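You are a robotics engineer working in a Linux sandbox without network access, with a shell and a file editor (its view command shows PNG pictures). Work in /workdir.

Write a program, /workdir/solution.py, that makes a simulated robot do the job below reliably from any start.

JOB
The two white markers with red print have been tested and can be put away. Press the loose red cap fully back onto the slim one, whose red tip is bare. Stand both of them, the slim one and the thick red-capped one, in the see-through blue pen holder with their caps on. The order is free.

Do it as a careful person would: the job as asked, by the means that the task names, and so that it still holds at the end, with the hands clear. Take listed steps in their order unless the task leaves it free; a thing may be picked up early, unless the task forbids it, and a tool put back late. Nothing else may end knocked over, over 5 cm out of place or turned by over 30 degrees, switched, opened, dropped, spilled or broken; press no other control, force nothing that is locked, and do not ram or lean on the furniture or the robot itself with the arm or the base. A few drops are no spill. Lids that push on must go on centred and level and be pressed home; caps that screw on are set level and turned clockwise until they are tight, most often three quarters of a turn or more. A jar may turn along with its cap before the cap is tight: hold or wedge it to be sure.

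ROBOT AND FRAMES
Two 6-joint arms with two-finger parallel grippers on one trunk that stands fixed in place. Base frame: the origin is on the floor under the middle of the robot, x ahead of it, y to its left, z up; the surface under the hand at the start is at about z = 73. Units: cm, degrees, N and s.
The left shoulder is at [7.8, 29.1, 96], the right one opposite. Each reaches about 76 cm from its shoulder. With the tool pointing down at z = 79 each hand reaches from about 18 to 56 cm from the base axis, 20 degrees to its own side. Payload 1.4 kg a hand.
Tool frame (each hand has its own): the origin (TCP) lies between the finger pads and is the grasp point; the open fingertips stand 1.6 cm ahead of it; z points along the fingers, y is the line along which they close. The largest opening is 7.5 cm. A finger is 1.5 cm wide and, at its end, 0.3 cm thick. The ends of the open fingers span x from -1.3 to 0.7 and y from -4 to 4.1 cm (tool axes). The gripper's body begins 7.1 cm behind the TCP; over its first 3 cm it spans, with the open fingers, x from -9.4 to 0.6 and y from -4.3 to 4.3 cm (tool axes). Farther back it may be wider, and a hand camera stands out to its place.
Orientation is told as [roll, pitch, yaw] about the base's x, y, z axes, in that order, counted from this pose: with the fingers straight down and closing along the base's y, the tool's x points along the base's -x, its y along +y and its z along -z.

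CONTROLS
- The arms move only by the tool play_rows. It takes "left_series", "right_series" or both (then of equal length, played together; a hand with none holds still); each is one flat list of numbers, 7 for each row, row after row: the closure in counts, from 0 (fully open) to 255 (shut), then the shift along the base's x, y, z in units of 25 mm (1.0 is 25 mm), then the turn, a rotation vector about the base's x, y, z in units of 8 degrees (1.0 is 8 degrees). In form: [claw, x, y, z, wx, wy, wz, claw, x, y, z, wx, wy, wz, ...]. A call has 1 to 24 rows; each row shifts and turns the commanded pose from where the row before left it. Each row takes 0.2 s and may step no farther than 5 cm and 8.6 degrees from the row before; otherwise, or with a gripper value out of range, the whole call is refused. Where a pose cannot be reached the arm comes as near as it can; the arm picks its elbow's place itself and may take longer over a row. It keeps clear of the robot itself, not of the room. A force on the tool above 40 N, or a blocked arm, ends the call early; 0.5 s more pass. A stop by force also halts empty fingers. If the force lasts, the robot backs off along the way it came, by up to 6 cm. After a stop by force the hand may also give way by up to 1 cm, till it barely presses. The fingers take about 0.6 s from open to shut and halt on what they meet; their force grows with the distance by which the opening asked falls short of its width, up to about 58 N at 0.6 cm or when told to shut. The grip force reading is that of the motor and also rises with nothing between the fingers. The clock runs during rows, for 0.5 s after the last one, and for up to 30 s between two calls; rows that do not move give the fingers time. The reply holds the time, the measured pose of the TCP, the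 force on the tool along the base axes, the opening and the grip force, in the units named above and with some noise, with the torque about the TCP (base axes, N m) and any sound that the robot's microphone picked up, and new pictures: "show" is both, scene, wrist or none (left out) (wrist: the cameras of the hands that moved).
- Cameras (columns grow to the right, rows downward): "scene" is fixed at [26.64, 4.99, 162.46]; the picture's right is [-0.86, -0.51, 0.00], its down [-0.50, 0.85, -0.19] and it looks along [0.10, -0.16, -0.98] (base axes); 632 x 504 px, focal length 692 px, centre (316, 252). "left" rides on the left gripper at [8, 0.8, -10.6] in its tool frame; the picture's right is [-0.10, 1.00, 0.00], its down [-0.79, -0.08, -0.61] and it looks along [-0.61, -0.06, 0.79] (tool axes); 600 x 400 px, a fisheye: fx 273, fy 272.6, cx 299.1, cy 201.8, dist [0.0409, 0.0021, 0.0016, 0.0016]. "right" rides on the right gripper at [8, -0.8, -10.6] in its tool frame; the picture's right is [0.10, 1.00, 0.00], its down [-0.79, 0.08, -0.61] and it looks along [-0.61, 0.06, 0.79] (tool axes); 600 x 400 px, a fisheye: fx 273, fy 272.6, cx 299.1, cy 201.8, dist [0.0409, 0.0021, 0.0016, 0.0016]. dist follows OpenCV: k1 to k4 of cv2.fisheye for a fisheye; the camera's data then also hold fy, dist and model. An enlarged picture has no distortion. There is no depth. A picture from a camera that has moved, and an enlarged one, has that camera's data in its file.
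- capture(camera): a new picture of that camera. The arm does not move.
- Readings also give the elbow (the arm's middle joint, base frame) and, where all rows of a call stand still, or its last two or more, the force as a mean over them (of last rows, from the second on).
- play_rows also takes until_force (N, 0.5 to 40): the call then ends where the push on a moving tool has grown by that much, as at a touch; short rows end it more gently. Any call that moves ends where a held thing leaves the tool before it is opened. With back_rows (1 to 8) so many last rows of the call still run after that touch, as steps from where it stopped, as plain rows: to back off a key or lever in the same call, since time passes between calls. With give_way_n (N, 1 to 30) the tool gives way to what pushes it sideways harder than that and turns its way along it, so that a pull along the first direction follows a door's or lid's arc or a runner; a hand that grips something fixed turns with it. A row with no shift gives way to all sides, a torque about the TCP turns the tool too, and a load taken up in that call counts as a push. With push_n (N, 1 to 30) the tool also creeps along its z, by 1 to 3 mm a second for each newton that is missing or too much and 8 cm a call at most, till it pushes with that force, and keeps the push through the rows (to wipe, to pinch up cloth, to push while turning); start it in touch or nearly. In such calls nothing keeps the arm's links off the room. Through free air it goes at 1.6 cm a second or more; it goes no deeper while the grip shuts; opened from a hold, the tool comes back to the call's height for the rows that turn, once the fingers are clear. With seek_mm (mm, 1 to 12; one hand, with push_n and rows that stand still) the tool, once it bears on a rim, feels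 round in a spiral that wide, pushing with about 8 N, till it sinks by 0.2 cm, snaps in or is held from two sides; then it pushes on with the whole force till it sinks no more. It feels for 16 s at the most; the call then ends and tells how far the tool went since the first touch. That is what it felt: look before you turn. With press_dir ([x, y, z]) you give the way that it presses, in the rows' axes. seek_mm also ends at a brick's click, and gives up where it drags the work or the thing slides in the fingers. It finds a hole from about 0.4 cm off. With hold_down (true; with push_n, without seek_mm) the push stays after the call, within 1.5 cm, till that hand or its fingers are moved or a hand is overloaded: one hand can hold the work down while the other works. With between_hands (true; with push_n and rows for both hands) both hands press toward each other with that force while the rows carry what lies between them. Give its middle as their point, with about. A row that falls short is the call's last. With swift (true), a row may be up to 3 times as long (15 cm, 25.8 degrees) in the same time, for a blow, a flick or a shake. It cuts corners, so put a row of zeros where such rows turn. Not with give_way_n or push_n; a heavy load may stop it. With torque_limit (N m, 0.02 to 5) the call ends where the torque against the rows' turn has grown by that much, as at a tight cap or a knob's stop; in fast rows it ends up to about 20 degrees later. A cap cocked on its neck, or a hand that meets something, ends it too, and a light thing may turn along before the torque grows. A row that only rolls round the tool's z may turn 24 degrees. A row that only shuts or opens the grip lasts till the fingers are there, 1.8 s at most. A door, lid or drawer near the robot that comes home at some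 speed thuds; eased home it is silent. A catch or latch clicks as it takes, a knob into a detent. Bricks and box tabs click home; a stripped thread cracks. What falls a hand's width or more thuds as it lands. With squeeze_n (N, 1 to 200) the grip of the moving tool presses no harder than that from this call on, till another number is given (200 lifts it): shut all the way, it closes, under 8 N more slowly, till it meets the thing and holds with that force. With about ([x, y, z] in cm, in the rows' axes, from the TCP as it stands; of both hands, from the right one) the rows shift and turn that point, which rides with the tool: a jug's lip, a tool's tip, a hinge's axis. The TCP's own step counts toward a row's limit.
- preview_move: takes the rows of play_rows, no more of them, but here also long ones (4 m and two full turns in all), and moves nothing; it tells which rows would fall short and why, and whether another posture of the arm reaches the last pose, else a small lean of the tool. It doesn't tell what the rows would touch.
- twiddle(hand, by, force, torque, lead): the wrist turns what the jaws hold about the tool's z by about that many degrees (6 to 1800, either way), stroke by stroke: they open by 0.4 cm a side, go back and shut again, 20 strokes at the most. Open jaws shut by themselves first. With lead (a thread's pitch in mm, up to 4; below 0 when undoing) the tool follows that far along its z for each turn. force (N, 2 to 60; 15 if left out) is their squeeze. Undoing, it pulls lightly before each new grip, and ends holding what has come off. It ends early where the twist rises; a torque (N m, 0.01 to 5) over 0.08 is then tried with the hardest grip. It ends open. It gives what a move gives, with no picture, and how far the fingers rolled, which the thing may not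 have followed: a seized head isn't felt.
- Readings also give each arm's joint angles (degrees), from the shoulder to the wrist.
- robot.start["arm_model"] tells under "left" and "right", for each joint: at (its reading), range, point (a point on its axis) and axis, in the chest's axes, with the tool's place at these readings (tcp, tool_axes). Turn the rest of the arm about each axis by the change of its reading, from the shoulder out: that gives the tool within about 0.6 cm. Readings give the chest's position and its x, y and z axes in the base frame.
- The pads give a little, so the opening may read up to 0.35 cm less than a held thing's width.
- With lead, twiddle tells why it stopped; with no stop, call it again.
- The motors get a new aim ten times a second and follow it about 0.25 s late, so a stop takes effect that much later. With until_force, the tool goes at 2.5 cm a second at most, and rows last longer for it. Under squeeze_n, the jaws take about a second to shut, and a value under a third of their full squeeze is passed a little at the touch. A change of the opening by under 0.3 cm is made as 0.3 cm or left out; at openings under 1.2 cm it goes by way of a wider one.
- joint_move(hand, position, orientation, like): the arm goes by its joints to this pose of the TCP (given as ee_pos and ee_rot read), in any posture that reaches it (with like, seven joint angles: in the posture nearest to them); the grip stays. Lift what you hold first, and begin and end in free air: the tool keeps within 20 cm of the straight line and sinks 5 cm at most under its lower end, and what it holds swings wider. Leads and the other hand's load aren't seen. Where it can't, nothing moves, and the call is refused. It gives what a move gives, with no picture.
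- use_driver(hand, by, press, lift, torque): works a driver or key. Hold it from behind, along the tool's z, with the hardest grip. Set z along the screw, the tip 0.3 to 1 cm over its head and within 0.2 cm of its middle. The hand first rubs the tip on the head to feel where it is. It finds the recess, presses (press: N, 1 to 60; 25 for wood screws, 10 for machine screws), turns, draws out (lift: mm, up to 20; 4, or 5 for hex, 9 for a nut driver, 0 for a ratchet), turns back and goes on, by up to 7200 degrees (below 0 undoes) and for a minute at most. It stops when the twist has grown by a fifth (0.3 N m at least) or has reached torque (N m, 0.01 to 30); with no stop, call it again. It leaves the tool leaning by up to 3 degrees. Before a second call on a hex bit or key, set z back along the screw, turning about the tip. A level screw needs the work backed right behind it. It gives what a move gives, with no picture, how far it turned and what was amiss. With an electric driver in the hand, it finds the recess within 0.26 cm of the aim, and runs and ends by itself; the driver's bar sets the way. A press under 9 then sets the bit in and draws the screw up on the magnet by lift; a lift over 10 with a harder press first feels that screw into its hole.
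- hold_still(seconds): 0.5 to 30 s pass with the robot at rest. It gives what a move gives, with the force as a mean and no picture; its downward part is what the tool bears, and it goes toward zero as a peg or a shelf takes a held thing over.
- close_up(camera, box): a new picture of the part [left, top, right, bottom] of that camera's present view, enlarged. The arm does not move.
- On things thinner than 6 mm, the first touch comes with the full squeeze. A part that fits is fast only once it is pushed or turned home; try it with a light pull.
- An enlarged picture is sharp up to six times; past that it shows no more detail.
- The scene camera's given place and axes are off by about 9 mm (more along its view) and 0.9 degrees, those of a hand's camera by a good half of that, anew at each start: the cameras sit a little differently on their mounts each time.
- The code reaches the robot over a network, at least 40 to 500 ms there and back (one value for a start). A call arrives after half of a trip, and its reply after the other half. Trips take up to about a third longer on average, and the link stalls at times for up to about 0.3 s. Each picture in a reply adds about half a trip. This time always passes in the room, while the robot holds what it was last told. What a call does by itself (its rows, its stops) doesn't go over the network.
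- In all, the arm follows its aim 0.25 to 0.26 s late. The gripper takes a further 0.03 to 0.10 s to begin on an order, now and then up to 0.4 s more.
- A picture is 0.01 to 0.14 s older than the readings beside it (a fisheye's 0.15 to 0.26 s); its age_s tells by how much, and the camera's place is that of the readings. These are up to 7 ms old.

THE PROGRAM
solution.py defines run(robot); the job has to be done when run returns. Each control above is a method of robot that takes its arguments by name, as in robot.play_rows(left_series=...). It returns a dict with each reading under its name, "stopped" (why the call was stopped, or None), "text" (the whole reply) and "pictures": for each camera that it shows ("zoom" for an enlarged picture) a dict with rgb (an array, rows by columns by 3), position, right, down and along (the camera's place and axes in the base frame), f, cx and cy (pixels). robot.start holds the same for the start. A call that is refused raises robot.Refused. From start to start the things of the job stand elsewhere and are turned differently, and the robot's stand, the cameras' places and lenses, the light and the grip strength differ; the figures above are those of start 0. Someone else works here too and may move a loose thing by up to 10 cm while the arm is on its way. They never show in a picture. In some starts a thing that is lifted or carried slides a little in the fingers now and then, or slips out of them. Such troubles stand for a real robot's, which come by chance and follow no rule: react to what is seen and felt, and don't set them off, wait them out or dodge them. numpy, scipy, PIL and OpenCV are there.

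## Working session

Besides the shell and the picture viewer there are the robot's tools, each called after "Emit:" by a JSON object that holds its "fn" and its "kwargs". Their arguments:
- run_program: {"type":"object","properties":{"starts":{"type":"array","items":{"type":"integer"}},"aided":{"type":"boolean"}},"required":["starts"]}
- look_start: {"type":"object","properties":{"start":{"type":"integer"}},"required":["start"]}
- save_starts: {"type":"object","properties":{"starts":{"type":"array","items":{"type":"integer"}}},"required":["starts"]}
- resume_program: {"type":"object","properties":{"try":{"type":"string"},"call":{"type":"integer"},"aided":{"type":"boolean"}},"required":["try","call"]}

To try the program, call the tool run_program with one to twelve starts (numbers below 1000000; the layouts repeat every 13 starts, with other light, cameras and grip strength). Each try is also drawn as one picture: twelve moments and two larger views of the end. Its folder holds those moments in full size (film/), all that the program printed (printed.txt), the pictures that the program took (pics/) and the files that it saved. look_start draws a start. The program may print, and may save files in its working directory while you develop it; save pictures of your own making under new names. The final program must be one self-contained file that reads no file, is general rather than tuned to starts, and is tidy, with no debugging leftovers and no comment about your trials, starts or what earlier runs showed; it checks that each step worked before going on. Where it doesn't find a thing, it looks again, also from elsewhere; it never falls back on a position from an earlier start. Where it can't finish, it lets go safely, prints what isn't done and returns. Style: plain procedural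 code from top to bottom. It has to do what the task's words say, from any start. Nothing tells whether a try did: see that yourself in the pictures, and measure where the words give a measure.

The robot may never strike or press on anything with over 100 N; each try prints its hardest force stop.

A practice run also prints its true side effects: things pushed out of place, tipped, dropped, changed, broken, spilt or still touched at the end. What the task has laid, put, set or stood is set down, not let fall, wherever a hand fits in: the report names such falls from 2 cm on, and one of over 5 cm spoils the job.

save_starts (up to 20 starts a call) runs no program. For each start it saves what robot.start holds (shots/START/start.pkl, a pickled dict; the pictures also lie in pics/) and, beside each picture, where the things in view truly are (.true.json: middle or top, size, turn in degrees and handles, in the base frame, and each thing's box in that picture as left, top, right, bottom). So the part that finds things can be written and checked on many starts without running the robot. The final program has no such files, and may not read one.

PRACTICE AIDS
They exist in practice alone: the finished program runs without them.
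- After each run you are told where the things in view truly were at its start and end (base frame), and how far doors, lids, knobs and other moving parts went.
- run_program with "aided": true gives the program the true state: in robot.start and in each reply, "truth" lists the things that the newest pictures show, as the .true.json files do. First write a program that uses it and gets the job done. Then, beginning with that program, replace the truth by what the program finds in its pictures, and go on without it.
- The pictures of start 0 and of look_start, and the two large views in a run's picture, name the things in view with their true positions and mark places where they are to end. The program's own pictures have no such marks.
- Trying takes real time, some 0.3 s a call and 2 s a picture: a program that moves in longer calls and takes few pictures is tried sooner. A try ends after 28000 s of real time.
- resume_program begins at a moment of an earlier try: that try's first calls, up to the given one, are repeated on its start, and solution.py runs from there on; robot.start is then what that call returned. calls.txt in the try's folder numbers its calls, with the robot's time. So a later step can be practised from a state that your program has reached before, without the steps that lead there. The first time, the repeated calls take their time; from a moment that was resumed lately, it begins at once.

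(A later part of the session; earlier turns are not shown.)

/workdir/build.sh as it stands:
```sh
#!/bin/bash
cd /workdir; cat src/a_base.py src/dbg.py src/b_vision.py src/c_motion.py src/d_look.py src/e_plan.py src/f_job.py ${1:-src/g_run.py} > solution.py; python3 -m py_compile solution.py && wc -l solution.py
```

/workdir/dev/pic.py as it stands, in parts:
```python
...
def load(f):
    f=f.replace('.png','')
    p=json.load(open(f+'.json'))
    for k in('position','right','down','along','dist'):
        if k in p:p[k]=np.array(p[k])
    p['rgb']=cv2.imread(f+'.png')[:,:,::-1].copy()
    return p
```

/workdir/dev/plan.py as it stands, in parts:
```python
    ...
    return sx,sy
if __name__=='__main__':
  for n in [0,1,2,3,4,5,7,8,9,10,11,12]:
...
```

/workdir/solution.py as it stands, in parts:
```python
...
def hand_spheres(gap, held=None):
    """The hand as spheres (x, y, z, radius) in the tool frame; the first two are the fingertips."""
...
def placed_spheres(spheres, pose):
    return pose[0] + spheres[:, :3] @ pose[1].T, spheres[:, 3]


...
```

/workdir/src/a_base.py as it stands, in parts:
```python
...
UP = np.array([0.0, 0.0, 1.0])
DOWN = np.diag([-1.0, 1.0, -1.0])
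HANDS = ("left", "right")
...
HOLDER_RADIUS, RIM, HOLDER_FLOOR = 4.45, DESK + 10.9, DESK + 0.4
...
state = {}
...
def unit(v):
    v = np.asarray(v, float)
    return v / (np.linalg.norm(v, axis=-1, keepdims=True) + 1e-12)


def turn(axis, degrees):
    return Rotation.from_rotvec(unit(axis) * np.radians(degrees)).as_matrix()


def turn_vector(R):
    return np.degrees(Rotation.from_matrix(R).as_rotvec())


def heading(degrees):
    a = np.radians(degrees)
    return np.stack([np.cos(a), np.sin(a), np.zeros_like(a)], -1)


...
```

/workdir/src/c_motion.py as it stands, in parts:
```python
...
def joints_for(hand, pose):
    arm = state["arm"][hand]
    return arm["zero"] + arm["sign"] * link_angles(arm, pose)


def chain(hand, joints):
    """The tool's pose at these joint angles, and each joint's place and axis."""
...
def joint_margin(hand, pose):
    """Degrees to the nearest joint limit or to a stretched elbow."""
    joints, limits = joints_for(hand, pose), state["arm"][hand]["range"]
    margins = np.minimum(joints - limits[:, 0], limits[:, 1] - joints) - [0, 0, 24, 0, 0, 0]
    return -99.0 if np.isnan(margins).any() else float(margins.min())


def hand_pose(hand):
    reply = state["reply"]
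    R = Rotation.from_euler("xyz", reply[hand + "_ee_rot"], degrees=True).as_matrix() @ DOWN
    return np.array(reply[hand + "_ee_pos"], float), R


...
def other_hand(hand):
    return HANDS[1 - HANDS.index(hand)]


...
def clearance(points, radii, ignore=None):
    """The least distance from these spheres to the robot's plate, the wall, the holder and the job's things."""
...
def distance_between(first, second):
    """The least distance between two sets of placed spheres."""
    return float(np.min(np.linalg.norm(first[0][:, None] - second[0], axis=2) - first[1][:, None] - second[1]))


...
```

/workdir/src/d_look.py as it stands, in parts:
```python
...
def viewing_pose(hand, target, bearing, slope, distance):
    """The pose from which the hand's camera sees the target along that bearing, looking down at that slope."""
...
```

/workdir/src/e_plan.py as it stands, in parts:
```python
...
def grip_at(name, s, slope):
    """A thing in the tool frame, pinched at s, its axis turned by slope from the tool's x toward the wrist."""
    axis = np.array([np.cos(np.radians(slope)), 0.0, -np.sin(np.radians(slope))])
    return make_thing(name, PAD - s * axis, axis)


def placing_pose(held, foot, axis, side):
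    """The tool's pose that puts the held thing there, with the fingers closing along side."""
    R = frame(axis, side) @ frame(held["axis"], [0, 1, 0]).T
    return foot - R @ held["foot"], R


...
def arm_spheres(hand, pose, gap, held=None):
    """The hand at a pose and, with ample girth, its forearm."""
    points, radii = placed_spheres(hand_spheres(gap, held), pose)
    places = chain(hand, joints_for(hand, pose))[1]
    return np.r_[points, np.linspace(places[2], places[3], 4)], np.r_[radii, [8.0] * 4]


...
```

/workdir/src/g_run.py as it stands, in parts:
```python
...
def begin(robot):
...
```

```bash
cd /workdir && cut -c1-250 runs/011_start100/printed.txt | head -150
```

```text
[0|0] travel left [25. 30. 95.] rows 6 spare 8.14
[2|1] KEYS [stopped, text, time, left_ee_pos, left_ee_rot, left_ft_force, left_torque, left_finger_gap, left_grip_force, left_joint angles, left_elbow, right_ee_pos, right_ee_rot, right_ft_force, right_torque, right_finger_gap, right_grip_force, righ
[2|1] travel right [ 25. -30.  95.] rows 5 spare 2.15
[3|4]    holder {top: ([55.72, -3.03, 83.81]), spin: (48.86), score: 0.95, tilt: ([0.13, 0.23])}
[3|5]    find scene rough 0.69 thick mid [44.41  6.   73.85] axis [-0.01 -1.    0.  ] score 0.71
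[3|6]    find scene rough 0.76 bare mid [ 44.54 -10.59  73.65] axis [-0.01 -1.    0.  ] score 0.86
[3|7]    find scene rough 0.84 cap mid [34.6  -2.01 75.15] axis [0. 0. 1.] score 0.95
[3|7] SURVEY [55.68 -3.03 83.9 ] [thick mid [44.41  6.   73.85] axis [-0.01 -1.    0.  ] score 0.71, bare mid [ 44.54 -10.59  73.65] axis [-0.01 -1.    0.  ] score 0.86, cap mid [34.6  -2.01 75.15] axis [0. 0. 1.] score 0.95]
[3|7] TRUTH thick [44.8, 5.4, 73.8] y179 t90; slim [45.0, -11.6, 73.6] y180 t90; cap [34.9, -3.0, 75.1] y180 t0; holder [56.0, -3.9, 78.4] y9 t0
[3|7] take thick ((1.29), left, {name: thick, foot: ([12.03,  0.  ,  2.73]), axis: ([-0.99,  0.  , -0.14]), score: 1.0}, ([ 0.98, -0.01,  0.17]))
[3|7] travel left [44.17  0.63 81.87] rows 14 spare 0.3
[10|9]    pick thick mid [44.28  5.32 73.28] axis [ 0.04 -1.   -0.02] score 0.85 at [44.06  0.68 82.49]
[11|11]    pick thick mid [44.56  5.18 73.42] axis [ 0.04 -1.   -0.02] score 0.84 at [44.35 -0.05 76.96]
[16|16]    touch 0.77
[18|18]    gap 1.72
[19|20]    grip left {name: thick, foot: ([12.03,  0.  ,  2.73]), axis: ([-0.99,  0.  , -0.14]), score: 1.0} -> {name: thick, foot: ([12.02,  0.14,  3.88]), axis: ([-0.99,  0.01, -0.16]), score: 0.80} gap 1.72
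[19|20] insertion left ((0.23), ([2.46, 0.05, 0.  ]), ([0.17, 0.98, 0.  ]))
[19|20] lookout ((1.34), (([ 50.02, -18.41,  98.48]), ([[-0.34, -0.91,  0.23],[-0.66,  0.41,  0.63],[-0.67,  0.07, -0.74]])))
[19|20] travel right [ 50.02 -18.41  98.48] rows 9 spare 0.29
[22|21] TEXT [right hand out of reach, approached as far as the arm can: row 9 (row 9: the arm would meet the other arm; short by 0.6 cm and 2.0 degrees)]
[22|21] FAILED store_marker (thick,)
[22|21] travel left [31. 24. 88.] rows 25 spare 0.3
[23|22] TEXT [left hand out of reach, approached as far as the arm can: row 1 (row 1: the arm would meet the other arm; short by 3.3 cm and 0.0 degrees)]
[24|23] TEXT [left hand out of reach, approached as far as the arm can: row 1 (row 1: the arm would meet the other arm; short by 1.7 cm and 0.0 degrees)]
[24|23] travel left [31. 24. 88.] rows 15 spare 0.3
[25|24] TEXT [left hand out of reach, approached as far as the arm can: row 1 (row 1: the arm would meet the other arm; short by 3.3 cm and 0.0 degrees)]
[25|24] travel right [ 25. -30.  95.] rows 9 spare 0.3
[27|27]    holder {top: ([55.73, -3.03, 83.79]), spin: (48.85), score: 0.94, tilt: ([0.12, 0.21])}
[27|28]    find scene rough 0.41 bare mid [44.33 -9.69 73.65] axis [-0.  1.  0.] score 0.22
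[27|29]    find scene rough 0.36 bare mid [ 61.73 -20.69  73.65] axis [0.99 0.15 0.  ] score 0.25
[27|30]    find scene rough 0.35 bare mid [34.84  4.02 73.65] axis [ 0.13 -0.99  0.  ] score 0.19
[27|31]    find scene rough 0.34 bare mid [ 64.65 -20.02  73.65] axis [-0.95 -0.32  0.  ] score 0.24
[27|32]    find scene rough 0.85 cap mid [34.56 -2.02 75.15] axis [0. 0. 1.] score 0.95
[27|32] SURVEY [55.68 -3.03 83.9 ] [cap mid [34.56 -2.02 75.15] axis [0. 0. 1.] score 0.95]
[27|32] TRUTH thick [44.9, 5.7, 77.3] y179 t91; slim [45.0, -11.6, 73.6] y180 t90; cap [34.9, -3.0, 75.1] y180 t0; holder [56.0, -3.9, 78.4] y9 t0
[27|32] insertion left ((0.25), ([2.46, 0.05, 0.  ]), ([0.5 , 0.87, 0.  ]))
[27|32] lookout ((1.37), (([ 43.47, -17.49, 104.31]), ([[-0.6 , -0.71,  0.36],[-0.57,  0.7 ,  0.43],[-0.56,  0.05, -0.83]])))
[27|32] travel right [ 43.47 -17.49 104.31] rows 7 spare 0.3
[32|33] travel left [56.34 -2.24 99.38] rows 32 spare -0.37
[33|34] TEXT [left hand out of reach, approached as far as the arm can: row 4 (row 4: the arm would meet the other arm; short by 3.6 cm and 0.0 degrees), the left forearm leant on something, up to 6 N]
[33|34] FAILED store_marker (thick,)
[33|34] travel left [31. 24. 88.] rows 13 spare 0.3
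[37|35] travel right [ 25. -30.  95.] rows 7 spare 2.15
[39|38]    holder {top: ([55.73, -3.03, 83.8 ]), spin: (48.86), score: 0.95, tilt: ([0.13, 0.22])}
[39|39]    find scene rough 0.77 bare mid [ 44.55 -10.59  73.65] axis [-0.01 -1.    0.  ] score 0.86
[39|40]    find scene rough 0.85 cap mid [34.62 -2.   75.15] axis [0. 0. 1.] score 0.96
[39|40] SURVEY [55.68 -3.03 83.9 ] [bare mid [ 44.55 -10.59  73.65] axis [-0.01 -1.    0.  ] score 0.86, cap mid [34.62 -2.   75.15] axis [0. 0. 1.] score 0.96]
[39|40] TRUTH thick [25.5, 24.0, 85.5] y-84 t67; slim [45.0, -11.6, 73.6] y180 t90; cap [34.9, -3.0, 75.1] y180 t0; holder [56.0, -3.9, 78.4] y9 t0
[39|40] insertion left ((0.24), ([-0.07, -2.46,  0.  ]), ([0.87, 0.5 , 0.  ]))
[39|40] lookout ((1.35), (([ 41.46, -11.17,  98.48]), ([[-0.69, -0.44,  0.58],[-0.29,  0.9 ,  0.34],[-0.67,  0.07, -0.74]])))
[39|40] travel right [ 41.46 -11.17  98.48] rows 8 spare 2.15
[43|41] travel left [54.42 -3.95 99.38] rows 18 spare 0.3
[47|43]    grip left {name: thick, foot: ([12.02,  0.14,  3.88]), axis: ([-0.99,  0.01, -0.16]), score: 0.80} -> {name: thick, foot: ([12.04,  0.15,  3.83]), axis: ([-0.99,  0.01, -0.15]), score: 0.55} gap 1.72
[47|44]    watch {top: ([56.52, -4.33, 82.78]), spin: (49.27), score: 0.80, tilt: ([-1.78,  0.64])} thick mid [54.75 -6.16 94.62] axis [-0.02  0.06  1.  ] score 0.64 own thick mid [55.78 -5.81 95.4 ] axis [-0.01  0.01  1.  ] score 0.56
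[47|44]    holder for hand [57.5  -3.66 83.54] [57.36 -3.74 83.64] butt [55.83 -5.89 88.47]
[47|44] TRUTH thick [55.4, -5.5, 95.1] y-126 t5; slim [45.0, -11.6, 73.6] y180 t90; holder [56.0, -3.9, 78.4] y9 t0
[47|44] enter miss [-1.61  0.41  4.81] offset [-0.05 -2.46  0.  ]
[51|48]    watch {top: ([56.48, -4.36, 82.81]), spin: (49.26), score: 0.85, tilt: ([-1.85,  0.65])} thick mid [56.78 -6.59 91.02] axis [-0.03  0.04  1.  ] score 0.65 own thick mid [57.42 -6.15 91.78] axis [-0. -0.  1.] score 0.56
[51|48]    holder for hand [56.93 -3.63 83.56] [56.8  -3.7  83.65] butt [57.44 -6.14 84.86]
[51|48] TRUTH thick [56.9, -6.1, 91.5] y-128 t5; slim [45.0, -11.6, 73.6] y180 t90; holder [56.0, -3.9, 78.4] y9 t0
[51|48] enter miss [ 0.66 -0.01  1.2 ] offset [-0.05 -2.46  0.  ]
[55|53]    watch {top: ([56.47, -4.37, 82.82]), spin: (49.27), score: 0.85, tilt: ([-2.  ,  0.77])} thick mid [55.42 -6.68 91.75] axis [-0.02  0.05  1.  ] score 0.65 own thick mid [56.76 -6.11 92.32] axis [-0.01  0.    1.  ] score 0.56
[55|53]    holder for hand [57.74 -3.47 83.38] [57.54 -3.57 83.53] butt [56.82 -6.15 85.4 ]
[55|53] TRUTH thick [56.4, -5.8, 92.0] y-128 t5; slim [45.0, -11.6, 73.6] y180 t90; holder [56.0, -3.9, 78.4] y9 t0
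[55|53] enter miss [-0.78 -0.05  1.85] offset [-0.05 -2.46  0.  ]
[59|57]    watch {top: ([56.47, -4.39, 82.81]), spin: (49.37), score: 0.82, tilt: ([-1.84,  0.84])} thick mid [56.9  -6.49 90.92] axis [-0.03  0.04  1.  ] score 0.64 own thick mid [57.53 -6.02 91.7 ] axis [ 0. -0.  1.] score 0.56
[59|57]    holder for hand [56.88 -3.63 83.59] [56.76 -3.69 83.67] butt [57.5  -6.01 84.78]
[59|57] TRUTH thick [57.0, -6.0, 91.4] y-128 t5; slim [45.0, -11.6, 73.6] y180 t90; holder [56.0, -3.9, 78.4] y9 t0
[59|57] enter miss [0.84 0.12 1.11] offset [-0.05 -2.46  0.  ]
[61|60]    watch {top: ([56.47, -4.4 , 82.84]), spin: (49.21), score: 0.86, tilt: ([-1.92,  0.74])} thick mid [56.57 -6.24 90.97] axis [-0.03  0.04  1.  ] score 0.66 own thick mid [56.8  -6.12 91.89] axis [-0.01  0.    1.  ] score 0.56
[61|60]    holder for hand [56.51 -4.   83.75] [56.45 -4.03 83.79] butt [56.84 -6.14 84.97]
[61|60] TRUTH thick [56.4, -5.8, 91.5] y-128 t5; slim [45.0, -11.6, 73.6] y180 t90; holder [56.0, -3.9, 78.4] y9 t0
[61|60] enter miss [0.37 0.38 1.16] offset [-0.06 -2.46  0.  ]
[64|62]    rim 0.85
[64|63]    watch {top: ([56.57, -4.36, 82.76]), spin: (49.35), score: 0.83, tilt: ([-1.86,  0.67])} thick mid [56.96 -6.85 90.77] axis [-0.12  0.2   0.97] score 0.35 own thick mid [56.51 -6.38 91.6 ] axis [-0.01  0.01  1.  ] score 0.56
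[64|63]    holder for hand [55.38 -2.53 83.4 ] [53.55 -3.49 84.67] butt [56.61 -6.43 84.67]
[64|63] TRUTH thick [56.2, -6.1, 91.3] y-128 t6; slim [45.0, -11.6, 73.6] y180 t90; holder [56.0, -3.9, 78.4] y9 t0
[64|63] enter miss [ 2.92 -0.41 -0.03] offset [-0.05 -2.46  0.  ]
[68|67]    rim 1.37
[68|68]    watch {top: ([56.45, -4.41, 82.82]), spin: (49.18), score: 0.81, tilt: ([-1.97,  0.58])} thick mid [55.77 -5.23 91.58] axis [-0.09  0.16  0.98] score 0.31 own thick mid [53.51 -5.96 92.99] axis [-0.01  0.    1.  ] score 0.56
[68|68]    holder for hand [53.62 -4.07 84.11] [50.8  -5.53 86.07] butt [53.57 -5.99 86.07]
[68|68] TRUTH thick [53.2, -5.7, 92.7] y-128 t5; slim [45.0, -11.6, 73.6] y180 t90; holder [56.0, -3.9, 78.4] y9 t0
[68|68] enter miss [ 2.7   2.06 -0.02] offset [-0.06 -2.46  0.  ]
[73|72]    rim 1.35
[74|73] FAILED store_marker (thick,)
[74|73] travel left [31. 24. 88.] rows 18 spare 0.3
[78|74] travel right [ 25. -30.  95.] rows 8 spare 2.15
[80|77]    holder {top: ([55.73, -3.03, 83.79]), spin: (48.87), score: 0.95, tilt: ([0.14, 0.19])}
[80|78]    find scene rough 0.77 bare mid [ 44.55 -10.6   73.65] axis [-0.01 -1.    0.  ] score 0.86
[80|79]    find scene rough 0.84 cap mid [34.58 -2.02 75.15] axis [0. 0. 1.] score 0.96
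[80|79] SURVEY [55.68 -3.03 83.9 ] [bare mid [ 44.55 -10.6   73.65] axis [-0.01 -1.    0.  ] score 0.86, cap mid [34.58 -2.02 75.15] axis [0. 0. 1.] score 0.96]
[80|79] TRUTH thick [25.6, 23.7, 86.0] y-84 t66; slim [45.0, -11.6, 73.6] y180 t90; cap [34.9, -3.0, 75.1] y180 t0; holder [56.0, -3.9, 78.4] y9 t0
[80|79] insertion left ((0.27), ([-0.07, -2.46,  0.  ]), ([0.5 , 0.87, 0.  ]))
[80|79] lookout ((1.50), (([ 44.84, -21.69, 101.48]), ([[-0.45, -0.83,  0.33],[-0.59,  0.56,  0.58],[-0.67,  0.07, -0.74]])))
[80|79] travel right [ 44.84 -21.69 101.48] rows 8 spare 0.3
[84|80] travel left [53.8  -4.69 99.38] rows 18 spare 0.3
[88|82]    grip left {name: thick, foot: ([12.04,  0.15,  3.83]), axis: ([-0.99,  0.01, -0.15]), score: 0.55} -> {name: thick, foot: ([12.01, -0.52,  3.74]), axis: ([-0.99,  0.05, -0.14]), score: 0.49} gap 1.72
[88|83]    watch {top: ([56.02, -3.79, 82.49]), spin: (49.87), score: 0.84, tilt: ([-2.24,  1.28])} thick mid [55.39 -4.47 94.37] axis [-0.04  0.06  1.  ] score 0.51 own thick mid [55.58 -6.09 95.68] axis [0.01 0.06 1.  ] score 0.49
[88|83]    holder for hand [55.86 -5.39 83.79] [55.84 -5.43 83.82] butt [55.49 -6.49 88.77]
[88|83] TRUTH thick [54.7, -5.6, 95.5] y-97 t5; slim [45.0, -11.6, 73.6] y180 t90; holder [56.0, -3.9, 78.4] y9 t0
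[88|83] enter miss [-0.17  2.09  4.9 ] offset [-0.03 -2.46  0.  ]
[93|87]    watch {top: ([56.01, -3.74, 82.48]), spin: (51.17), score: 0.74, tilt: ([-1.61,  1.98])} thick mid [55.94 -5.77 90.33] axis [-0.04  0.01  1.  ] score 0.60 own thick mid [55.76 -7.91 91.98] axis [ 0. -0.  1.] score 0.49
[93|87]    holder for hand [55.53 -5.8  84.12] [55.58 -5.71 84.06] butt [55.74 -7.9  85.05]
[93|87] TRUTH thick [55.0, -7.3, 91.8] y-98 t7; slim [45.0, -11.6, 73.6] y180 t90; holder [56.0, -3.9, 78.4] y9 t0
[93|87] enter miss [0.17 0.24 1.01] offset [ 0.03 -2.46  0.  ]
[95|88]    rim 0.63
[95|89]    watch {top: ([56.  , -3.77, 82.5 ]), spin: (51.10), score: 0.73, tilt: ([-1.72,  1.99])} thick mid [56.02 -5.66 89.93] axis [-0.04  0.02  1.  ] score 0.60 own thick mid [55.77 -7.91 91.6 ] axis [ 0. -0.  1.] score 0.49
[95|89]    holder for hand [55.48 -5.89 84.16] [55.05 -6.6  84.68] butt [55.76 -7.9  84.68]
[95|89] TRUTH thick [55.0, -7.3, 91.4] y-98 t7; slim [45.0, -11.6, 73.6] y180 t90; holder [56.0, -3.9, 78.4] y9 t0
[95|89] enter miss [0.71 1.14 0.  ] offset [ 0.03 -2.46  0.  ]
[101|95]    rim 1.5
[101|96]    watch {top: ([55.94, -3.94, 82.58]), spin: (50.41), score: 0.80, tilt: ([-1.99,  1.78])} thick mid [55.56 -6.56 91.32] axis [-0.04  0.04  1.  ] score 0.52 own thick mid [55.09 -9.14 93.13] axis [-0.01  0.01  1.  ] score 0.49
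[101|96]    holder for hand [55.24 -6.32 84.38] [53.73 -8.81 86.21] butt [55.15 -9.19 86.21]
[101|96] TRUTH thick [54.3, -8.5, 92.9] y-98 t7; slim [45.0, -11.6, 73.6] y180 t90; holder [56.0, -3.9, 78.4] y9 t0
[101|96] enter miss [ 1.31  2.18 -0.02] offset [-0.   -2.46  0.  ]
[108|103]    rim 0.82
[108|104]    watch {top: ([56.13, -3.64, 82.4 ]), spin: (49.96), score: 0.75, tilt: ([-2.23,  1.16])} thick mid [56.47 -5.88 91.06] axis [-0.04  0.02  1.  ] score 0.50 own thick mid [ 53.83 -11.47  93.96] axis [-0.  0.  1.] score 0.49
[108|104]    holder for hand [53.26 -9.09 85.29] [ 51.81 -11.47  87.03] butt [ 53.86 -11.5   87.03]
[108|104] TRUTH thick [53.0, -10.9, 93.7] y-98 t7; slim [45.0, -11.6, 73.6] y180 t90; holder [56.0, -3.9, 78.4] y9 t0
[108|104] enter miss [ 2.02  2.49 -0.01] offset [-0.02 -2.46  0.  ]
[114|110]    rim 1.53
[114|111]    watch {top: ([56.12, -3.68, 82.42]), spin: (410.66), score: 0.61, tilt: ([-1.78,  1.46])} thick mid [56.1  -5.96 91.86] axis [-0.03  0.03  1.  ] score 0.36 own thick mid [ 51.83 -13.95  95.5 ] axis [-0.    0.01  1.  ] score 0.49
[114|111]    holder for hand [ 51.62 -11.5   86.05] [ 49.53 -14.95  88.57] butt [ 51.85 -13.99  88.57]
[114|111] TRUTH thick [50.9, -13.5, 95.2] y-98 t7; slim [45.0, -11.6, 73.6] y180 t90; holder [56.0, -3.9, 78.4] y9 t0
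[116|112] FAILED store_marker (thick,)
[116|112] put down 5.31
[116|112] travel left [28.86 12.49 79.81] rows 22 spare -0.62
[128|121]    set down -0.75
[132|124] travel left [25. 30. 95.] rows 13 spare 0.3
[135|125] travel right [ 25. -30.  95.] rows 8 spare 0.3
[137|128]    holder {top: ([55.72, -3.03, 83.81]), spin: (48.84), score: 0.95, tilt: ([0.13, 0.21])}
[137|129]    find scene rough 0.95 thick mid [29.21 19.14 73.85] axis [-0.11 -0.99  0.  ] score 0.91
[137|130]    find scene rough 0.76 bare mid [ 44.55 -10.59  73.65] axis [-0.01 -1.    0.  ] score 0.86
[137|131]    find scene rough 0.84 cap mid [34.63 -2.   75.15] axis [0. 0. 1.] score 0.96
[137|131] SURVEY [55.68 -3.03 83.9 ] [thick mid [29.21 19.14 73.85] axis [-0.11 -0.99  0.  ] score 0.91, bare mid [ 44.55 -10.59  73.65] axis [-0.01 -1.    0.  ] score 0.86, cap mid [34.63 -2.   75.15] axis [0. 0. 1.] score 0.96]
[137|131] TRUTH thick [29.7, 18.4, 73.8] y174 t90; slim [45.0, -11.6, 73.6] y180 t90; cap [34.9, -3.0, 75.1] y180 t0; holder [56.0, -3.9, 78.4] y9 t0
[137|131] take cap ((0.04), left, {name: cap, foot: ([0.67, 0.  , 3.41]), axis: ([-0.37,  0.  , -0.93]), score: 1.0}, ([ 0.77, -0.64,  0.  ]))
[137|131] travel left [35.05 -1.5  83.41] rows 17 spare 0.3
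[144|133]    pick cap mid [33.89 -2.94 74.94] axis [0.08 0.01 1.  ] score 0.95 at [34.83 -1.33 84.71]
[146|135]    pick cap mid [34.1  -3.1  75.09] axis [ 0.08 -0.    1.  ] score 0.89 at [34.6  -2.67 79.23]
[155|142]    gap 1.3
[157|144]    grip left {name: cap, foot: ([0.67, 0.  , 3.41]), axis: ([-0.37,  0.  , -0.93]), score: 1.0} -> {name: cap, foot: ([0.62, 0.2 , 3.06]), axis: ([-0.39,  0.  , -0.92]), score: 0.86} gap 1.3
[157|144] travel left [31. 24. 88.] rows 19 spare 0.3
[162|145] take bare ((0.06), right, {name: bare, foot: ([-7.35,  0.  ,  3.57]), axis: ([ 0.94,  0.  , -0.34]), score: 1.0}, ([-1.  ,  0.01,  0.  ]))
[162|145] travel right [ 44.54 -12.37  81.49] rows 13 spare 0.3
[165|147]    pick bare mid [ 44.95 -11.34  72.85] axis [ 0.01 -1.    0.03] score 0.95 at [ 45.15 -12.17  82.09]
[167|149]    pick bare mid [ 45.05 -11.28  72.84] axis [ 0.01 -1.    0.03] score 0.90 at [ 44.82 -12.67  76.53]
[171|154]    touch 0.82
[173|156]    gap 1.12
[174|158]    grip right {name: bare, foot: ([-7.35,  0.  ,  3.57]), axis: ([ 0.94,  0.  , -0.34]), score: 1.0} -> {name: bare, foot: ([-6.62,  0.1 ,  3.81]), axis: ([ 0.92, -0.01, -0.38]), score: 0.56} gap 1.12
```

```bash
cd /workdir && cat > dev/x2.py <<'EOF'


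def run(robot):
    import time, pickle
    begin(robot)
    rng = np.random.default_rng(1)
    def sample_pose(hand):
        while True:
            kind = rng.integers(3)
            top = np.array([rng.uniform(48, 60), rng.uniform(-12, 0), RIM])
            if kind == 0:
                pose = viewing_pose(hand, top, rng.uniform(-110, 110), rng.uniform(30, 46), rng.uniform(26, 40))
            elif kind == 1:
                pose = placing_pose(grip_at("thick", 12.4, rng.uniform(156, 172)), top + UP * rng.uniform(-10, 6), UP, heading(rng.uniform(0, 360)))
            else:
                pose = np.array([rng.uniform(30, 50), rng.uniform(-15, 15), rng.uniform(75, 92)]), turn(UP, rng.uniform(-100, 100)) @ turn([0, 1, 0], rng.uniform(-25, 25)) @ DOWN
            if joint_margin(hand, pose) > 3:
                return joints_for(hand, pose)
    def spheres(hand, q):
        return arm_spheres(hand, chain(hand, q)[0], 7.5)
    out, t0 = [], time.time()
    while time.time() - t0 < 330 and len(out) < 400:
        mover = HANDS[rng.integers(2)]; still = other_hand(mover)
        qa, qb = sample_pose(still), sample_pose(mover)
        sg = np.zeros(6); sg[0] = state["arm"][mover]["sign"][0] * (1 if mover == "right" else -1)
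        A = spheres(still, qa)
        ds = [(k, distance_between(spheres(mover, qb + sg * k), A)) for k in range(-30, 31, 2)]
        ks = [k for k, d in ds if d < 7]
        if not ks or ks[0] == -30:
            continue
        qs = [qb + sg * (ks[0] - 2 + 1.2 * i) for i in range(19)]
        q0 = {h: joints_for(h, hand_pose(h)) for h in HANDS}
        seq = {still: [q0[still] + (qa - q0[still]) * t for t in (0.25, 0.5, 0.75, 1)] + [qa] * 20,
               mover: [q0[mover] + (qs[0] - 15 * sg - q0[mover]) * t - sg * 12 * np.sin(np.pi * t) for t in (0.25, 0.5, 0.75, 1)] + [qs[0] - 7 * sg] + qs}
        series = {}
        for h in HANDS:
            rows, (p0, R0) = [], hand_pose(h)
            for q in seq[h]:
                p, R = chain(h, q)[0]
                rows += [0, *((p - p0) / 2.5), *(turn_vector(R @ R0.T) / 8)]
                p0, R0 = p, R
            series[h + "_series"] = [float(v) for v in rows]
        try:
            text = robot.preview_move(**series)["text"]
        except robot.Refused as e:
            text = "REFUSED " + str(e)
        out.append((mover, seq, text))
        if len(out) < 8:
            print(round(time.time() - t0, 1), mover, text[:600])
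        pickle.dump((state["arm"], out), open("previews.pkl", "wb"))
    print(len(out))
EOF
./build.sh dev/x2.py
```

```text
1524 solution.py
```

Emit:
{"fn": "run_program", "kwargs": {"starts": [100], "aided": true}}

```text
start 100: the program crashed; ended at 0 s after 0 calls; force stops 0; side effects: none; picture: runs/013_start100/film.png
truly, at the start (base frame, cm): red ink permanent marker middle [44.8, 5.4, 73.8], turned 179.0 degrees; pen holder top [56.0, -3.9, 73.4], turned 9.0 degrees; red ink slim permanent marker middle [45.0, -11.6, 73.6], turned 180.0 degrees; slim permanent marker cap middle [34.9, -3.0, 75.1], turned 180.0 degrees; refillable permanent marker cap middle [46.8, 16.4, 73.8], turned 117.0 degrees; permanent marker cap middle [44.7, 0.3, 73.8], turned 179.0 degrees; black ink refillable permanent marker middle [51.4, 18.7, 73.8], turned 117.0 degrees; rubber stamp middle [49.0, 32.0, 76.9], turned -160.0 degrees; fineliner middle [54.8, -9.9, 73.5], turned -142.0 degrees; pen holder middle [56.0, -3.9, 78.4], turned 9.0 degrees; fineliner cap middle [58.1, -14.0, 73.6], turned -141.0 degrees; curled top note middle [63.7, -22.2, 75.9], its own corners [[68.0, -21.7, 79.0], [59.7, -23.8, 79.0], [59.8, -24.6, 73.6], [68.2, -22.5, 73.6]], 36% lying open; click pen middle [63.0, -21.2, 74.0], turned 104.0 degrees; sticky note pad middle [63.2, -20.2, 73.3], turned -166.0 degrees; slim permanent marker cap middle [65.9, 4.3, 73.7], turned 28.0 degrees; slim whiteboard marker cap middle [69.3, 8.5, 73.7], turned 20.0 degrees
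truly, at the end (base frame, cm): red ink permanent marker middle [44.8, 5.4, 73.8], turned 179.0 degrees; pen holder top [56.0, -3.9, 73.4], turned 9.0 degrees; red ink slim permanent marker middle [45.0, -11.6, 73.6], turned 180.0 degrees; slim permanent marker cap middle [34.9, -3.0, 75.1], turned 180.0 degrees; refillable permanent marker cap middle [46.8, 16.4, 73.8], turned 117.0 degrees; permanent marker cap middle [44.7, 0.3, 73.8], turned 179.0 degrees; black ink refillable permanent marker middle [51.4, 18.7, 73.8], turned 117.0 degrees; rubber stamp middle [49.0, 32.0, 76.9], turned -160.0 degrees; fineliner middle [54.8, -9.9, 73.5], turned -142.0 degrees; pen holder middle [56.0, -3.9, 78.4], turned 9.0 degrees; fineliner cap middle [58.1, -14.0, 73.6], turned -141.0 degrees; curled top note middle [63.7, -22.2, 75.9], its own corners [[68.0, -21.7, 79.0], [59.7, -23.8, 79.0], [59.8, -24.6, 73.6], [68.2, -22.5, 73.6]], 36% lying open; click pen middle [63.0, -21.2, 74.0], turned 104.0 degrees; sticky note pad middle [63.2, -20.2, 73.3], turned -166.0 degrees; slim permanent marker cap middle [65.9, 4.3, 73.7], turned 28.0 degrees; slim whiteboard marker cap middle [69.3, 8.5, 73.7], turned 20.0 degrees
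Traceback (most recent call last):
  File "solution.py", line 1478, in run
    begin(robot)
    ^^^^^
NameError: name 'begin' is not defined
```

```bash
cd /workdir && sed -i 's#${1:-src/g_run.py}#src/g_run.py $@#' build.sh && cat build.sh && ./build.sh dev/x2.py
```

```text
#!/bin/bash
cd /workdir; cat src/a_base.py src/dbg.py src/b_vision.py src/c_motion.py src/d_look.py src/e_plan.py src/f_job.py src/g_run.py $@ > solution.py; python3 -m py_compile solution.py && wc -l solution.py
1584 solution.py
```

Emit:
{"fn": "run_program", "kwargs": {"starts": [100], "aided": true}}

```text
start 100: the program ran to its end; ended at 58 s after 400 calls; force stops 0; side effects: none; picture: runs/014_start100/film.png
truly, at the start (base frame, cm): red ink permanent marker middle [44.8, 5.4, 73.8], turned 179.0 degrees; pen holder top [56.0, -3.9, 73.4], turned 9.0 degrees; red ink slim permanent marker middle [45.0, -11.6, 73.6], turned 180.0 degrees; slim permanent marker cap middle [34.9, -3.0, 75.1], turned 180.0 degrees; refillable permanent marker cap middle [46.8, 16.4, 73.8], turned 117.0 degrees; permanent marker cap middle [44.7, 0.3, 73.8], turned 179.0 degrees; black ink refillable permanent marker middle [51.4, 18.7, 73.8], turned 117.0 degrees; rubber stamp middle [49.0, 32.0, 76.9], turned -160.0 degrees; fineliner middle [54.8, -9.9, 73.5], turned -142.0 degrees; pen holder middle [56.0, -3.9, 78.4], turned 9.0 degrees; fineliner cap middle [58.1, -14.0, 73.6], turned -141.0 degrees; curled top note middle [63.7, -22.2, 75.9], its own corners [[68.0, -21.7, 79.0], [59.7, -23.8, 79.0], [59.8, -24.6, 73.6], [68.2, -22.5, 73.6]], 36% lying open; click pen middle [63.0, -21.2, 74.0], turned 104.0 degrees; sticky note pad middle [63.2, -20.2, 73.3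], turned -166.0 degrees; slim permanent marker cap middle [65.9, 4.3, 73.7], turned 28.0 degrees; slim whiteboard marker cap middle [69.3, 8.5, 73.7], turned 20.0 degrees
truly, at the end (base frame, cm): red ink permanent marker middle [44.8, 5.4, 73.8], turned 179.0 degrees; pen holder top [56.0, -3.9, 73.4], turned 9.0 degrees; red ink slim permanent marker middle [45.0, -11.6, 73.6], turned 180.0 degrees; slim permanent marker cap middle [34.9, -3.0, 75.1], turned 180.0 degrees; refillable permanent marker cap middle [46.8, 16.4, 73.8], turned 117.0 degrees; permanent marker cap middle [44.7, 0.3, 73.8], turned 179.0 degrees; black ink refillable permanent marker middle [51.4, 18.7, 73.8], turned 117.0 degrees; rubber stamp middle [49.0, 32.0, 76.9], turned -160.0 degrees; fineliner middle [54.8, -9.9, 73.5], turned -142.0 degrees; pen holder middle [56.0, -3.9, 78.4], turned 9.0 degrees; fineliner cap middle [58.1, -14.0, 73.6], turned -141.0 degrees; curled top note middle [63.7, -22.2, 75.9], its own corners [[68.0, -21.7, 79.0], [59.7, -23.8, 79.0], [59.8, -24.6, 73.6], [68.2, -22.5, 73.6]], 36% lying open; click pen middle [63.0, -21.2, 74.0], turned 104.0 degrees; sticky note pad middle [63.2, -20.2, 73.3], turned -166.0 degrees; slim permanent marker cap middle [65.9, 4.3, 73.7], turned 28.0 degrees; slim whiteboard marker cap middle [69.3, 8.5, 73.7], turned 20.0 degrees
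1.3 left left hand would fall short: row 7, 8, 9, 10, 11, 12, 13, 14, 15, 16, 17, 18, 19, 20, 21, 22, 23, 24 (row 7: the arm would meet the robot's body; short by 0.8 cm and 1.0 degrees; no clear posture reaches the last pose from here)
1.8 right every row is in reach
2.4 right every row is in reach
3.1 right right hand would fall short: row 24 (row 24: the arm would meet the other arm; short by 0.7 cm and 1.0 degrees; another posture of the arm reaches the last pose)
3.8 left left hand would fall short: row 21, 22, 23, 24 (row 21: the arm would meet the other arm; short by 1.0 cm and 1.0 degrees; another posture of the arm reaches the last pose)
4.3 left every row is in reach
4.9 right right hand would fall short: row 24 (row 24: the arm would meet the other arm; short by 1.2 cm and 1.0 degrees; another posture of the arm reaches the last pose)
400
```

```bash
cd /workdir && cat > dev/arms.py <<'EOF'
import pickle,re,collections
exec(open('solution.py').read())
arm,out=pickle.load(open('runs/014_start100/previews.pkl','rb')); state['arm']=arm
print(collections.Counter(re.sub(r'[\d.]+,? ?','',t)[:110] for _,_,t in out))
for h in HANDS: print(h, arm[h]['links'], arm[h]['wrist'], arm[h]['base'], arm[h]['range'].tolist())
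hit=[];free=[];body=[]
for mover,seq,t in out:
    m=re.search(mover+r' hand would fall short.*?\(row (\d+): the arm would meet (the other arm|the robot.s body)',t)
    if 'every row' in t: free+=[{h:seq[h][i] for h in HANDS} for i in range(5,24,2)]
    elif m and t.count('would fall short')==1 and int(m.group(1))>5:
        i=int(m.group(1))-1
        if 'other' in m.group(2): hit.append({h:seq[h][i] for h in HANDS}); free.append({h:seq[h][i-1] for h in HANDS})
        else: body.append((mover,seq[mover][i]))
print(len(hit),len(free),len(body))
def sp(h,q,r):
    pose,pl,ax=chain(h,q)
    P,R=placed_spheres(hand_spheres(7.5),pose)
    return np.r_[P,np.linspace(pl[2],pl[3],7),np.linspace(pl[3],pl[4],3)[1:],np.linspace(pl[1],pl[2],6)[:-1]],np.r_[R,[r[0]]*7,[r[1]]*2,[r[2]]*5]
def d(c,r):
    a,b=sp('left',c['left'],r),sp('right',c['right'],r)
    D=np.linalg.norm(a[0][:,None]-b[0],axis=2)-a[1][:,None]-b[1]
    return D.min(),np.unravel_index(D.argmin(),D.shape)
if __name__=='__main__':
    print(len(hand_spheres(7.5)))
    r=(4,4,4)
    H=sorted((d(c,r) for c in hit),key=lambda x:-x[0])
    print([(round(x,1),int(i),int(j)) for x,(i,j) in H])
    for h,q in body[:20]: print(h,q,chain(h,q)[0][0])
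EOF
python3 dev/arms.py
```

```text
Counter({'every row is in reach': 155, 'left hand would fall short: row (row : the arm would meet the other arm; short by cm and degrees; another post': 123, 'right hand would fall short: row (row : the arm would meet the other arm; short by cm and degrees; another pos': 87, 'right hand would fall short: row (row : the arm would meet the other arm; short by cm and degrees; no clear po': 19, 'left hand would fall short: row (row : the arm would meet the other arm; short by cm and degrees; no clear pos': 11, "left hand would fall short: row (row : the arm would meet the robot's body; short by cm and degrees; no clear ": 3, "right hand would fall short: row (row : the arm would meet the robot's body; short by cm and degrees; no clear": 2})
left [26.4  25.22  7.4 ] [ -4.4    0.   -16.63] [ 6.01 30.   96.  ] [[-148.0, 173.0], [-88.0, 118.0], [2.0, 175.0], [-88.0, 88.0], [2.0, 178.0], [-118.0, 118.0]]
right [26.4  25.22  7.4 ] [ -4.4    0.   -16.63] [  5.99 -30.    96.  ] [[-148.0, 173.0], [-88.0, 118.0], [2.0, 175.0], [-88.0, 88.0], [2.0, 178.0], [-118.0, 118.0]]
240 1790 5
42
[(np.float64(6.4), 45, 17), (np.float64(6.3), 50, 44), (np.float64(6.0), 22, 46), (np.float64(2.6), 50, 7), (np.float64(2.5), 46, 23), (np.float64(2.4), 22, 50), (np.float64(2.3), 50, 22), (np.float64(2.3), 50, 13), (np.float64(2.3), 50, 0), (np.float64(2.3), 50, 15), (np.float64(2.2), 14, 50), (np.float64(2.2), 50, 1), (np.float64(2.1), 50, 23), (np.float64(2.1), 16, 38), (np.float64(2.0), 50, 21), (np.float64(2.0), 50, 11), (np.float64(2.0), 22, 50), (np.float64(2.0), 22, 50), (np.float64(1.9), 50, 17), (np.float64(1.8), 50, 21), (np.float64(1.7), 6, 50), (np.float64(1.7), 18, 50), (np.float64(1.6), 16, 50), (np.float64(1.6), 50, 23), (np.float64(1.5), 16, 50), (np.float64(1.5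), 16, 50), (np.float64(1.5), 16, 50), (np.float64(1.4), 0, 48), (np.float64(1.4), 50, 23), (np.float64(1.4), 50, 19), (np.float64(1.3), 12, 50), (np.float64(1.3), 50, 7), (np.float64(1.2), 22, 50), (np.float64(1.2), 50, 1), (np.float64(1.2), 38, 23), (np.float64(1.2), 50, 21), (np.float64(1.2), 50, 11), (np.float64(1.2), 41, 50), (np.float64(1.1), 16, 50), (np.float64(1.1), 18, 50), (np.float64(1.1), 18, 50), (np.float64(1.0), 50, 17), (np.float64(1.0), 37, 50), (np.float64(1.0), 38, 19), (np.float64(0.9), 41, 41), (np.float64(0.9), 38, 37), (np.float64(0.9), 50, 5), (np.float64(0.8), 37, 50), (np.float64(0.8), 14, 46), (np.float64(0.8), 38, 11), (np.float64(0.8), 38, 1), (np.float64(0.8), 22, 50), (np.float64(0.8), 23, 17), (np.float64(0.7), 50, 5), (np.float64(0.7), 50, 21), (np.float64(0.7), 14, 48), (np.float64(0.6), 50, 7), (np.float64(0.6), 38, 38), (np.float64(0.6), 50, 19), (np.float64(0.5), 22, 50), (np.float64(0.5), 22, 37), (np.float64(0.5), 50, 37), (np.float64(0.5), 50, 38), (np.float64(0.5), 16, 50), (np.float64(0.5), 41, 41), (np.float64(0.5), 49, 1), (np.float64(0.4), 4, 38), (np.float64(0.4), 36, 23), (np.float64(0.4), 22, 38), (np.float64(0.4), 41, 50), (np.float64(0.4), 22, 38), (np.float64(0.3), 18, 50), (np.float64(0.3), 50, 17), (np.float64(0.3), 22, 38), (np.float64(0.3), 41, 50), (np.float64(0.2), 37, 20), (np.float64(0.2), 0, 39), (np.float64(0.2), 38, 17), (np.float64(0.2), 27, 1), (np.float64(0.2), 4, 47), (np.float64(0.2), 16, 17), (np.float64(0.2), 22, 38), (np.float64(0.1), 38, 50), (np.float64(0.1), 4, 47), (np.float64(0.1), 38, 41), (np.float64(0.1), 22, 50), (np.float64(0.1), 38, 35), (np.float64(0.0), 2, 34), (np.float64(-0.1), 50, 3), (np.float64(-0.1), 46, 23), (np.float64(-0.1), 41, 41), (np.float64(-0.2), 16, 50), (np.float64(-0.2),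 4, 19), (np.float64(-0.2), 0, 36), (np.float64(-0.2), 38, 17), (np.float64(-0.2), 41, 50), (np.float64(-0.3), 37, 50), (np.float64(-0.3), 2, 19), (np.float64(-0.3), 38, 1), (np.float64(-0.3), 22, 49), (np.float64(-0.4), 41, 50), (np.float64(-0.4), 41, 50), (np.float64(-0.4), 38, 11), (np.float64(-0.4), 14, 50), (np.float64(-0.4), 50, 1), (np.float64(-0.5), 4, 38), (np.float64(-0.5), 10, 38), (np.float64(-0.5), 47, 1), (np.float64(-0.5), 0, 38), (np.float64(-0.5), 10, 50), (np.float64(-0.5), 50, 44), (np.float64(-0.6), 22, 50), (np.float64(-0.6), 50, 11), (np.float64(-0.6), 0, 38), (np.float64(-0.6), 8, 38), (np.float64(-0.6), 50, 23), (np.float64(-0.6), 22, 36), (np.float64(-0.6), 50, 19), (np.float64(-0.6), 14, 38), (np.float64(-0.6), 38, 13), (np.float64(-0.7), 50, 5), (np.float64(-0.8), 50, 23), (np.float64(-0.8), 38, 23), (np.float64(-0.8), 20, 38), (np.float64(-0.8), 33, 6), (np.float64(-0.8), 50, 22), (np.float64(-0.9), 41, 0), (np.float64(-0.9), 22, 38), (np.float64(-0.9), 10, 17), (np.float64(-0.9), 16, 15), (np.float64(-0.9), 50, 5), (np.float64(-0.9), 38, 13), (np.float64(-0.9), 22, 37), (np.float64(-0.9), 22, 37), (np.float64(-0.9), 39, 41), (np.float64(-0.9), 41, 17), (np.float64(-1.0), 38, 38), (np.float64(-1.0), 37, 23), (np.float64(-1.0), 38, 23), (np.float64(-1.0), 22, 26), (np.float64(-1.1), 14, 38), (np.float64(-1.1), 38, 17), (np.float64(-1.1), 38, 17), (np.float64(-1.1), 0, 37), (np.float64(-1.2), 14, 38), (np.float64(-1.2), 8, 36), (np.float64(-1.3), 41, 14), (np.float64(-1.3), 22, 50), (np.float64(-1.3), 22, 38), (np.float64(-1.3), 20, 35), (np.float64(-1.4), 41, 23), (np.float64(-1.4), 24, 34), (np.float64(-1.4), 0, 50), (np.float64(-1.4), 10, 8), (np.float64(-1.4), 16, 21), (np.float64(-1.4), 22, 38), (np.float64(-1.4), 38, 5), (np.float64(-1.4),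 22, 38), (np.float64(-1.4), 20, 36), (np.float64(-1.4), 38, 15), (np.float64(-1.4), 18, 38), (np.float64(-1.4), 0, 50), (np.float64(-1.5), 22, 38), (np.float64(-1.5), 16, 21), (np.float64(-1.5), 0, 38), (np.float64(-1.5), 38, 17), (np.float64(-1.5), 4, 35), (np.float64(-1.5), 38, 50), (np.float64(-1.5), 20, 37), (np.float64(-1.5), 38, 21), (np.float64(-1.5), 4, 36), (np.float64(-1.5), 50, 41), (np.float64(-1.5), 14, 38), (np.float64(-1.5), 41, 39), (np.float64(-1.5), 38, 17), (np.float64(-1.5), 38, 19), (np.float64(-1.6), 37, 23), (np.float64(-1.6), 20, 35), (np.float64(-1.6), 20, 9), (np.float64(-1.6), 36, 41), (np.float64(-1.7), 22, 32), (np.float64(-1.7), 24, 5), (np.float64(-1.7), 41, 41), (np.float64(-1.8), 37, 23), (np.float64(-1.8), 41, 26), (np.float64(-1.8), 4, 36), (np.float64(-1.8), 27, 35), (np.float64(-1.8), 10, 36), (np.float64(-1.9), 22, 38), (np.float64(-1.9), 38, 23), (np.float64(-1.9), 16, 21), (np.float64(-1.9), 14, 29), (np.float64(-1.9), 37, 1), (np.float64(-1.9), 36, 21), (np.float64(-1.9), 38, 11), (np.float64(-1.9), 38, 5), (np.float64(-2.0), 22, 37), (np.float64(-2.0), 38, 17), (np.float64(-2.0), 36, 1), (np.float64(-2.1), 38, 23), (np.float64(-2.1), 41, 17), (np.float64(-2.1), 37, 23), (np.float64(-2.2), 1, 36), (np.float64(-2.2), 19, 33), (np.float64(-2.2), 41, 50), (np.float64(-2.2), 16, 36), (np.float64(-2.2), 37, 23), (np.float64(-2.3), 36, 23), (np.float64(-2.4), 20, 41), (np.float64(-2.5), 36, 17), (np.float64(-2.5), 37, 41), (np.float64(-2.5), 41, 26), (np.float64(-2.6), 0, 38), (np.float64(-2.6), 37, 38), (np.float64(-2.6), 38, 17), (np.float64(-2.6), 36, 21), (np.float64(-2.6), 6, 38), (np.float64(-2.7), 20, 36), (np.float64(-2.7), 38, 23), (np.float64(-2.8), 38, 23), (np.float64(-2.9), 41, 37), (np.float64(-3.1), 41, 38), (np.float64(-3.2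), 38, 38), (np.float64(-3.3), 4, 36), (np.float64(-3.3), 38, 11), (np.float64(-3.3), 38, 38), (np.float64(-3.4), 41, 28), (np.float64(-3.5), 37, 41), (np.float64(-3.5), 16, 36), (np.float64(-3.7), 41, 37), (np.float64(-3.8), 38, 38), (np.float64(-3.9), 36, 23), (np.float64(-4.0), 38, 23), (np.float64(-4.4), 22, 38), (np.float64(-4.7), 38, 50), (np.float64(-4.7), 50, 38), (np.float64(-4.9), 38, 5), (np.float64(-4.9), 38, 41), (np.float64(-5.1), 38, 21), (np.float64(-5.4), 38, 9)]
left [63.43 43.99 91.63 31.09 96.64 26.1 ] [25.44 -8.88 77.28]
right [ 49.3   28.76 120.87  21.23 108.15  62.66] [29.38 -5.09 76.61]
left [69.53 37.44 84.11 55.91 92.7  46.96] [17.76 -8.45 84.98]
right [ 60.98  36.63 104.87  30.17  77.56 -55.77] [24.79  3.92 77.22]
left [64.83 41.9  95.95 39.56 89.95 -0.9 ] [21.87 -3.65 77.31]
```

```bash
cd /workdir && cat > dev/arms2.py <<'EOF'
exec(open('dev/arms.py').read().split("def sp(")[0])
def sp(h,q,o):
    pose,pl,ax=chain(h,q)
    P,R=placed_spheres(hand_spheres(7.5),pose)
    f=unit(pl[3]-pl[2]); n=np.cross(f,ax[2]); n*=np.sign(n[2])
    a,b=pl[2]+n*o[0],pl[3]+n*o[1]
    return np.r_[P,np.linspace(a,b,7),[pl[4]]],np.r_[R,[o[2]]*7,[o[3]]]
def d(c,r):
    a,b=sp('left',c['left'],r),sp('right',c['right'],r)
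    D=np.linalg.norm(a[0][:,None]-b[0],axis=2)-a[1][:,None]-b[1]
    return D.min(),np.unravel_index(D.argmin(),D.shape)
for o in [(0,0,4,6),(6,0,4,6),(-6,0,4,6),(0,6,4,6),(0,-6,4,6),(6,0,5,6),(0,0,8,6)]:
    H=sorted((d(c,o) for c in hit),key=lambda x:-x[0])
    print(o,[(round(float(x),1),int(i),int(j)) for x,(i,j) in H[:9]],'median %.1f'%np.median([x for x,_ in H]))
state.update(holder=None,things={})
for h,q in body: print(clearance(*placed_spheres(hand_spheres(7.5),chain(h,q)[0])))
for h in HANDS:
    pose,pl,ax=chain(h,arm[h]['at']); print((pl-pose[0])@pose[1])
EOF
python3 dev/arms2.py | tail -26
```

```text
right [26.4  25.22  7.4 ] [ -4.4    0.   -16.63] [  5.99 -30.    96.  ] [[-148.0, 173.0], [-88.0, 118.0], [2.0, 175.0], [-88.0, 88.0], [2.0, 178.0], [-118.0, 118.0]]
240 1790 5
(0, 0, 4, 6) [(5.5, 43, 49), (4.3, 49, 44), (4.3, 49, 44), (2.5, 46, 23), (1.4, 0, 48), (0.8, 14, 46), (0.8, 38, 1), (0.6, 49, 7), (0.6, 49, 1)] median -1.7
(6, 0, 4, 6) [(4.2, 49, 44), (3.9, 43, 49), (3.5, 49, 44), (2.7, 44, 49), (1.4, 0, 48), (0.8, 38, 1), (0.6, 49, 7), (0.6, 49, 1), (0.5, 10, 49)] median -1.6
(-6, 0, 4, 6) [(6.6, 46, 17), (6.1, 49, 44), (5.5, 49, 44), (2.8, 46, 23), (1.4, 8, 46), (1.4, 0, 48), (1.2, 38, 23), (0.8, 38, 1), (0.6, 49, 7)] median -1.6
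(0, 6, 4, 6) [(4.7, 44, 49), (4.1, 49, 44), (3.8, 49, 44), (2.8, 44, 49), (0.8, 48, 15), (0.6, 49, 7), (0.4, 38, 49), (0.4, 22, 49), (0.4, 22, 38)] median -1.9
(0, -6, 4, 6) [(6.0, 43, 49), (5.0, 49, 43), (4.6, 49, 43), (3.4, 46, 21), (2.6, 1, 49), (1.5, 0, 47), (1.5, 4, 46), (1.2, 38, 23), (1.2, 38, 23)] median -1.6
(6, 0, 5, 6) [(3.2, 49, 44), (2.9, 43, 49), (2.5, 49, 44), (1.7, 44, 49), (0.6, 49, 7), (0.6, 49, 1), (0.5, 10, 49), (0.4, 0, 48), (0.4, 22, 49)] median -1.8
(0, 0, 8, 6) [(1.5, 43, 49), (0.6, 49, 7), (0.4, 22, 49), (0.3, 49, 22), (0.3, 49, 13), (0.3, 49, 44), (0.3, 49, 44), (0.3, 49, 0), (0.3, 49, 15)] median -2.7
-1.3017212638535454
-3.0732664697451866
-1.2988180515047987
-1.2619720046177882
-2.40013913335921
[[ 25.14  17.47   4.8 ]
 [ 23.41  16.46   0.72]
 [ 17.23  12.96 -24.71]
 [ -4.42   0.04 -24.03]
 [ -7.8   -2.02 -16.63]
 [ -4.4    0.   -13.1 ]]
[[ 27.41  -9.19   7.12]
 [ 25.49  -8.61   3.03]
 [ 19.83  -6.84 -22.7 ]
 [ -4.39   0.05 -24.03]
 [ -8.2    1.08 -16.63]
 [ -4.4    0.   -13.1 ]]
```

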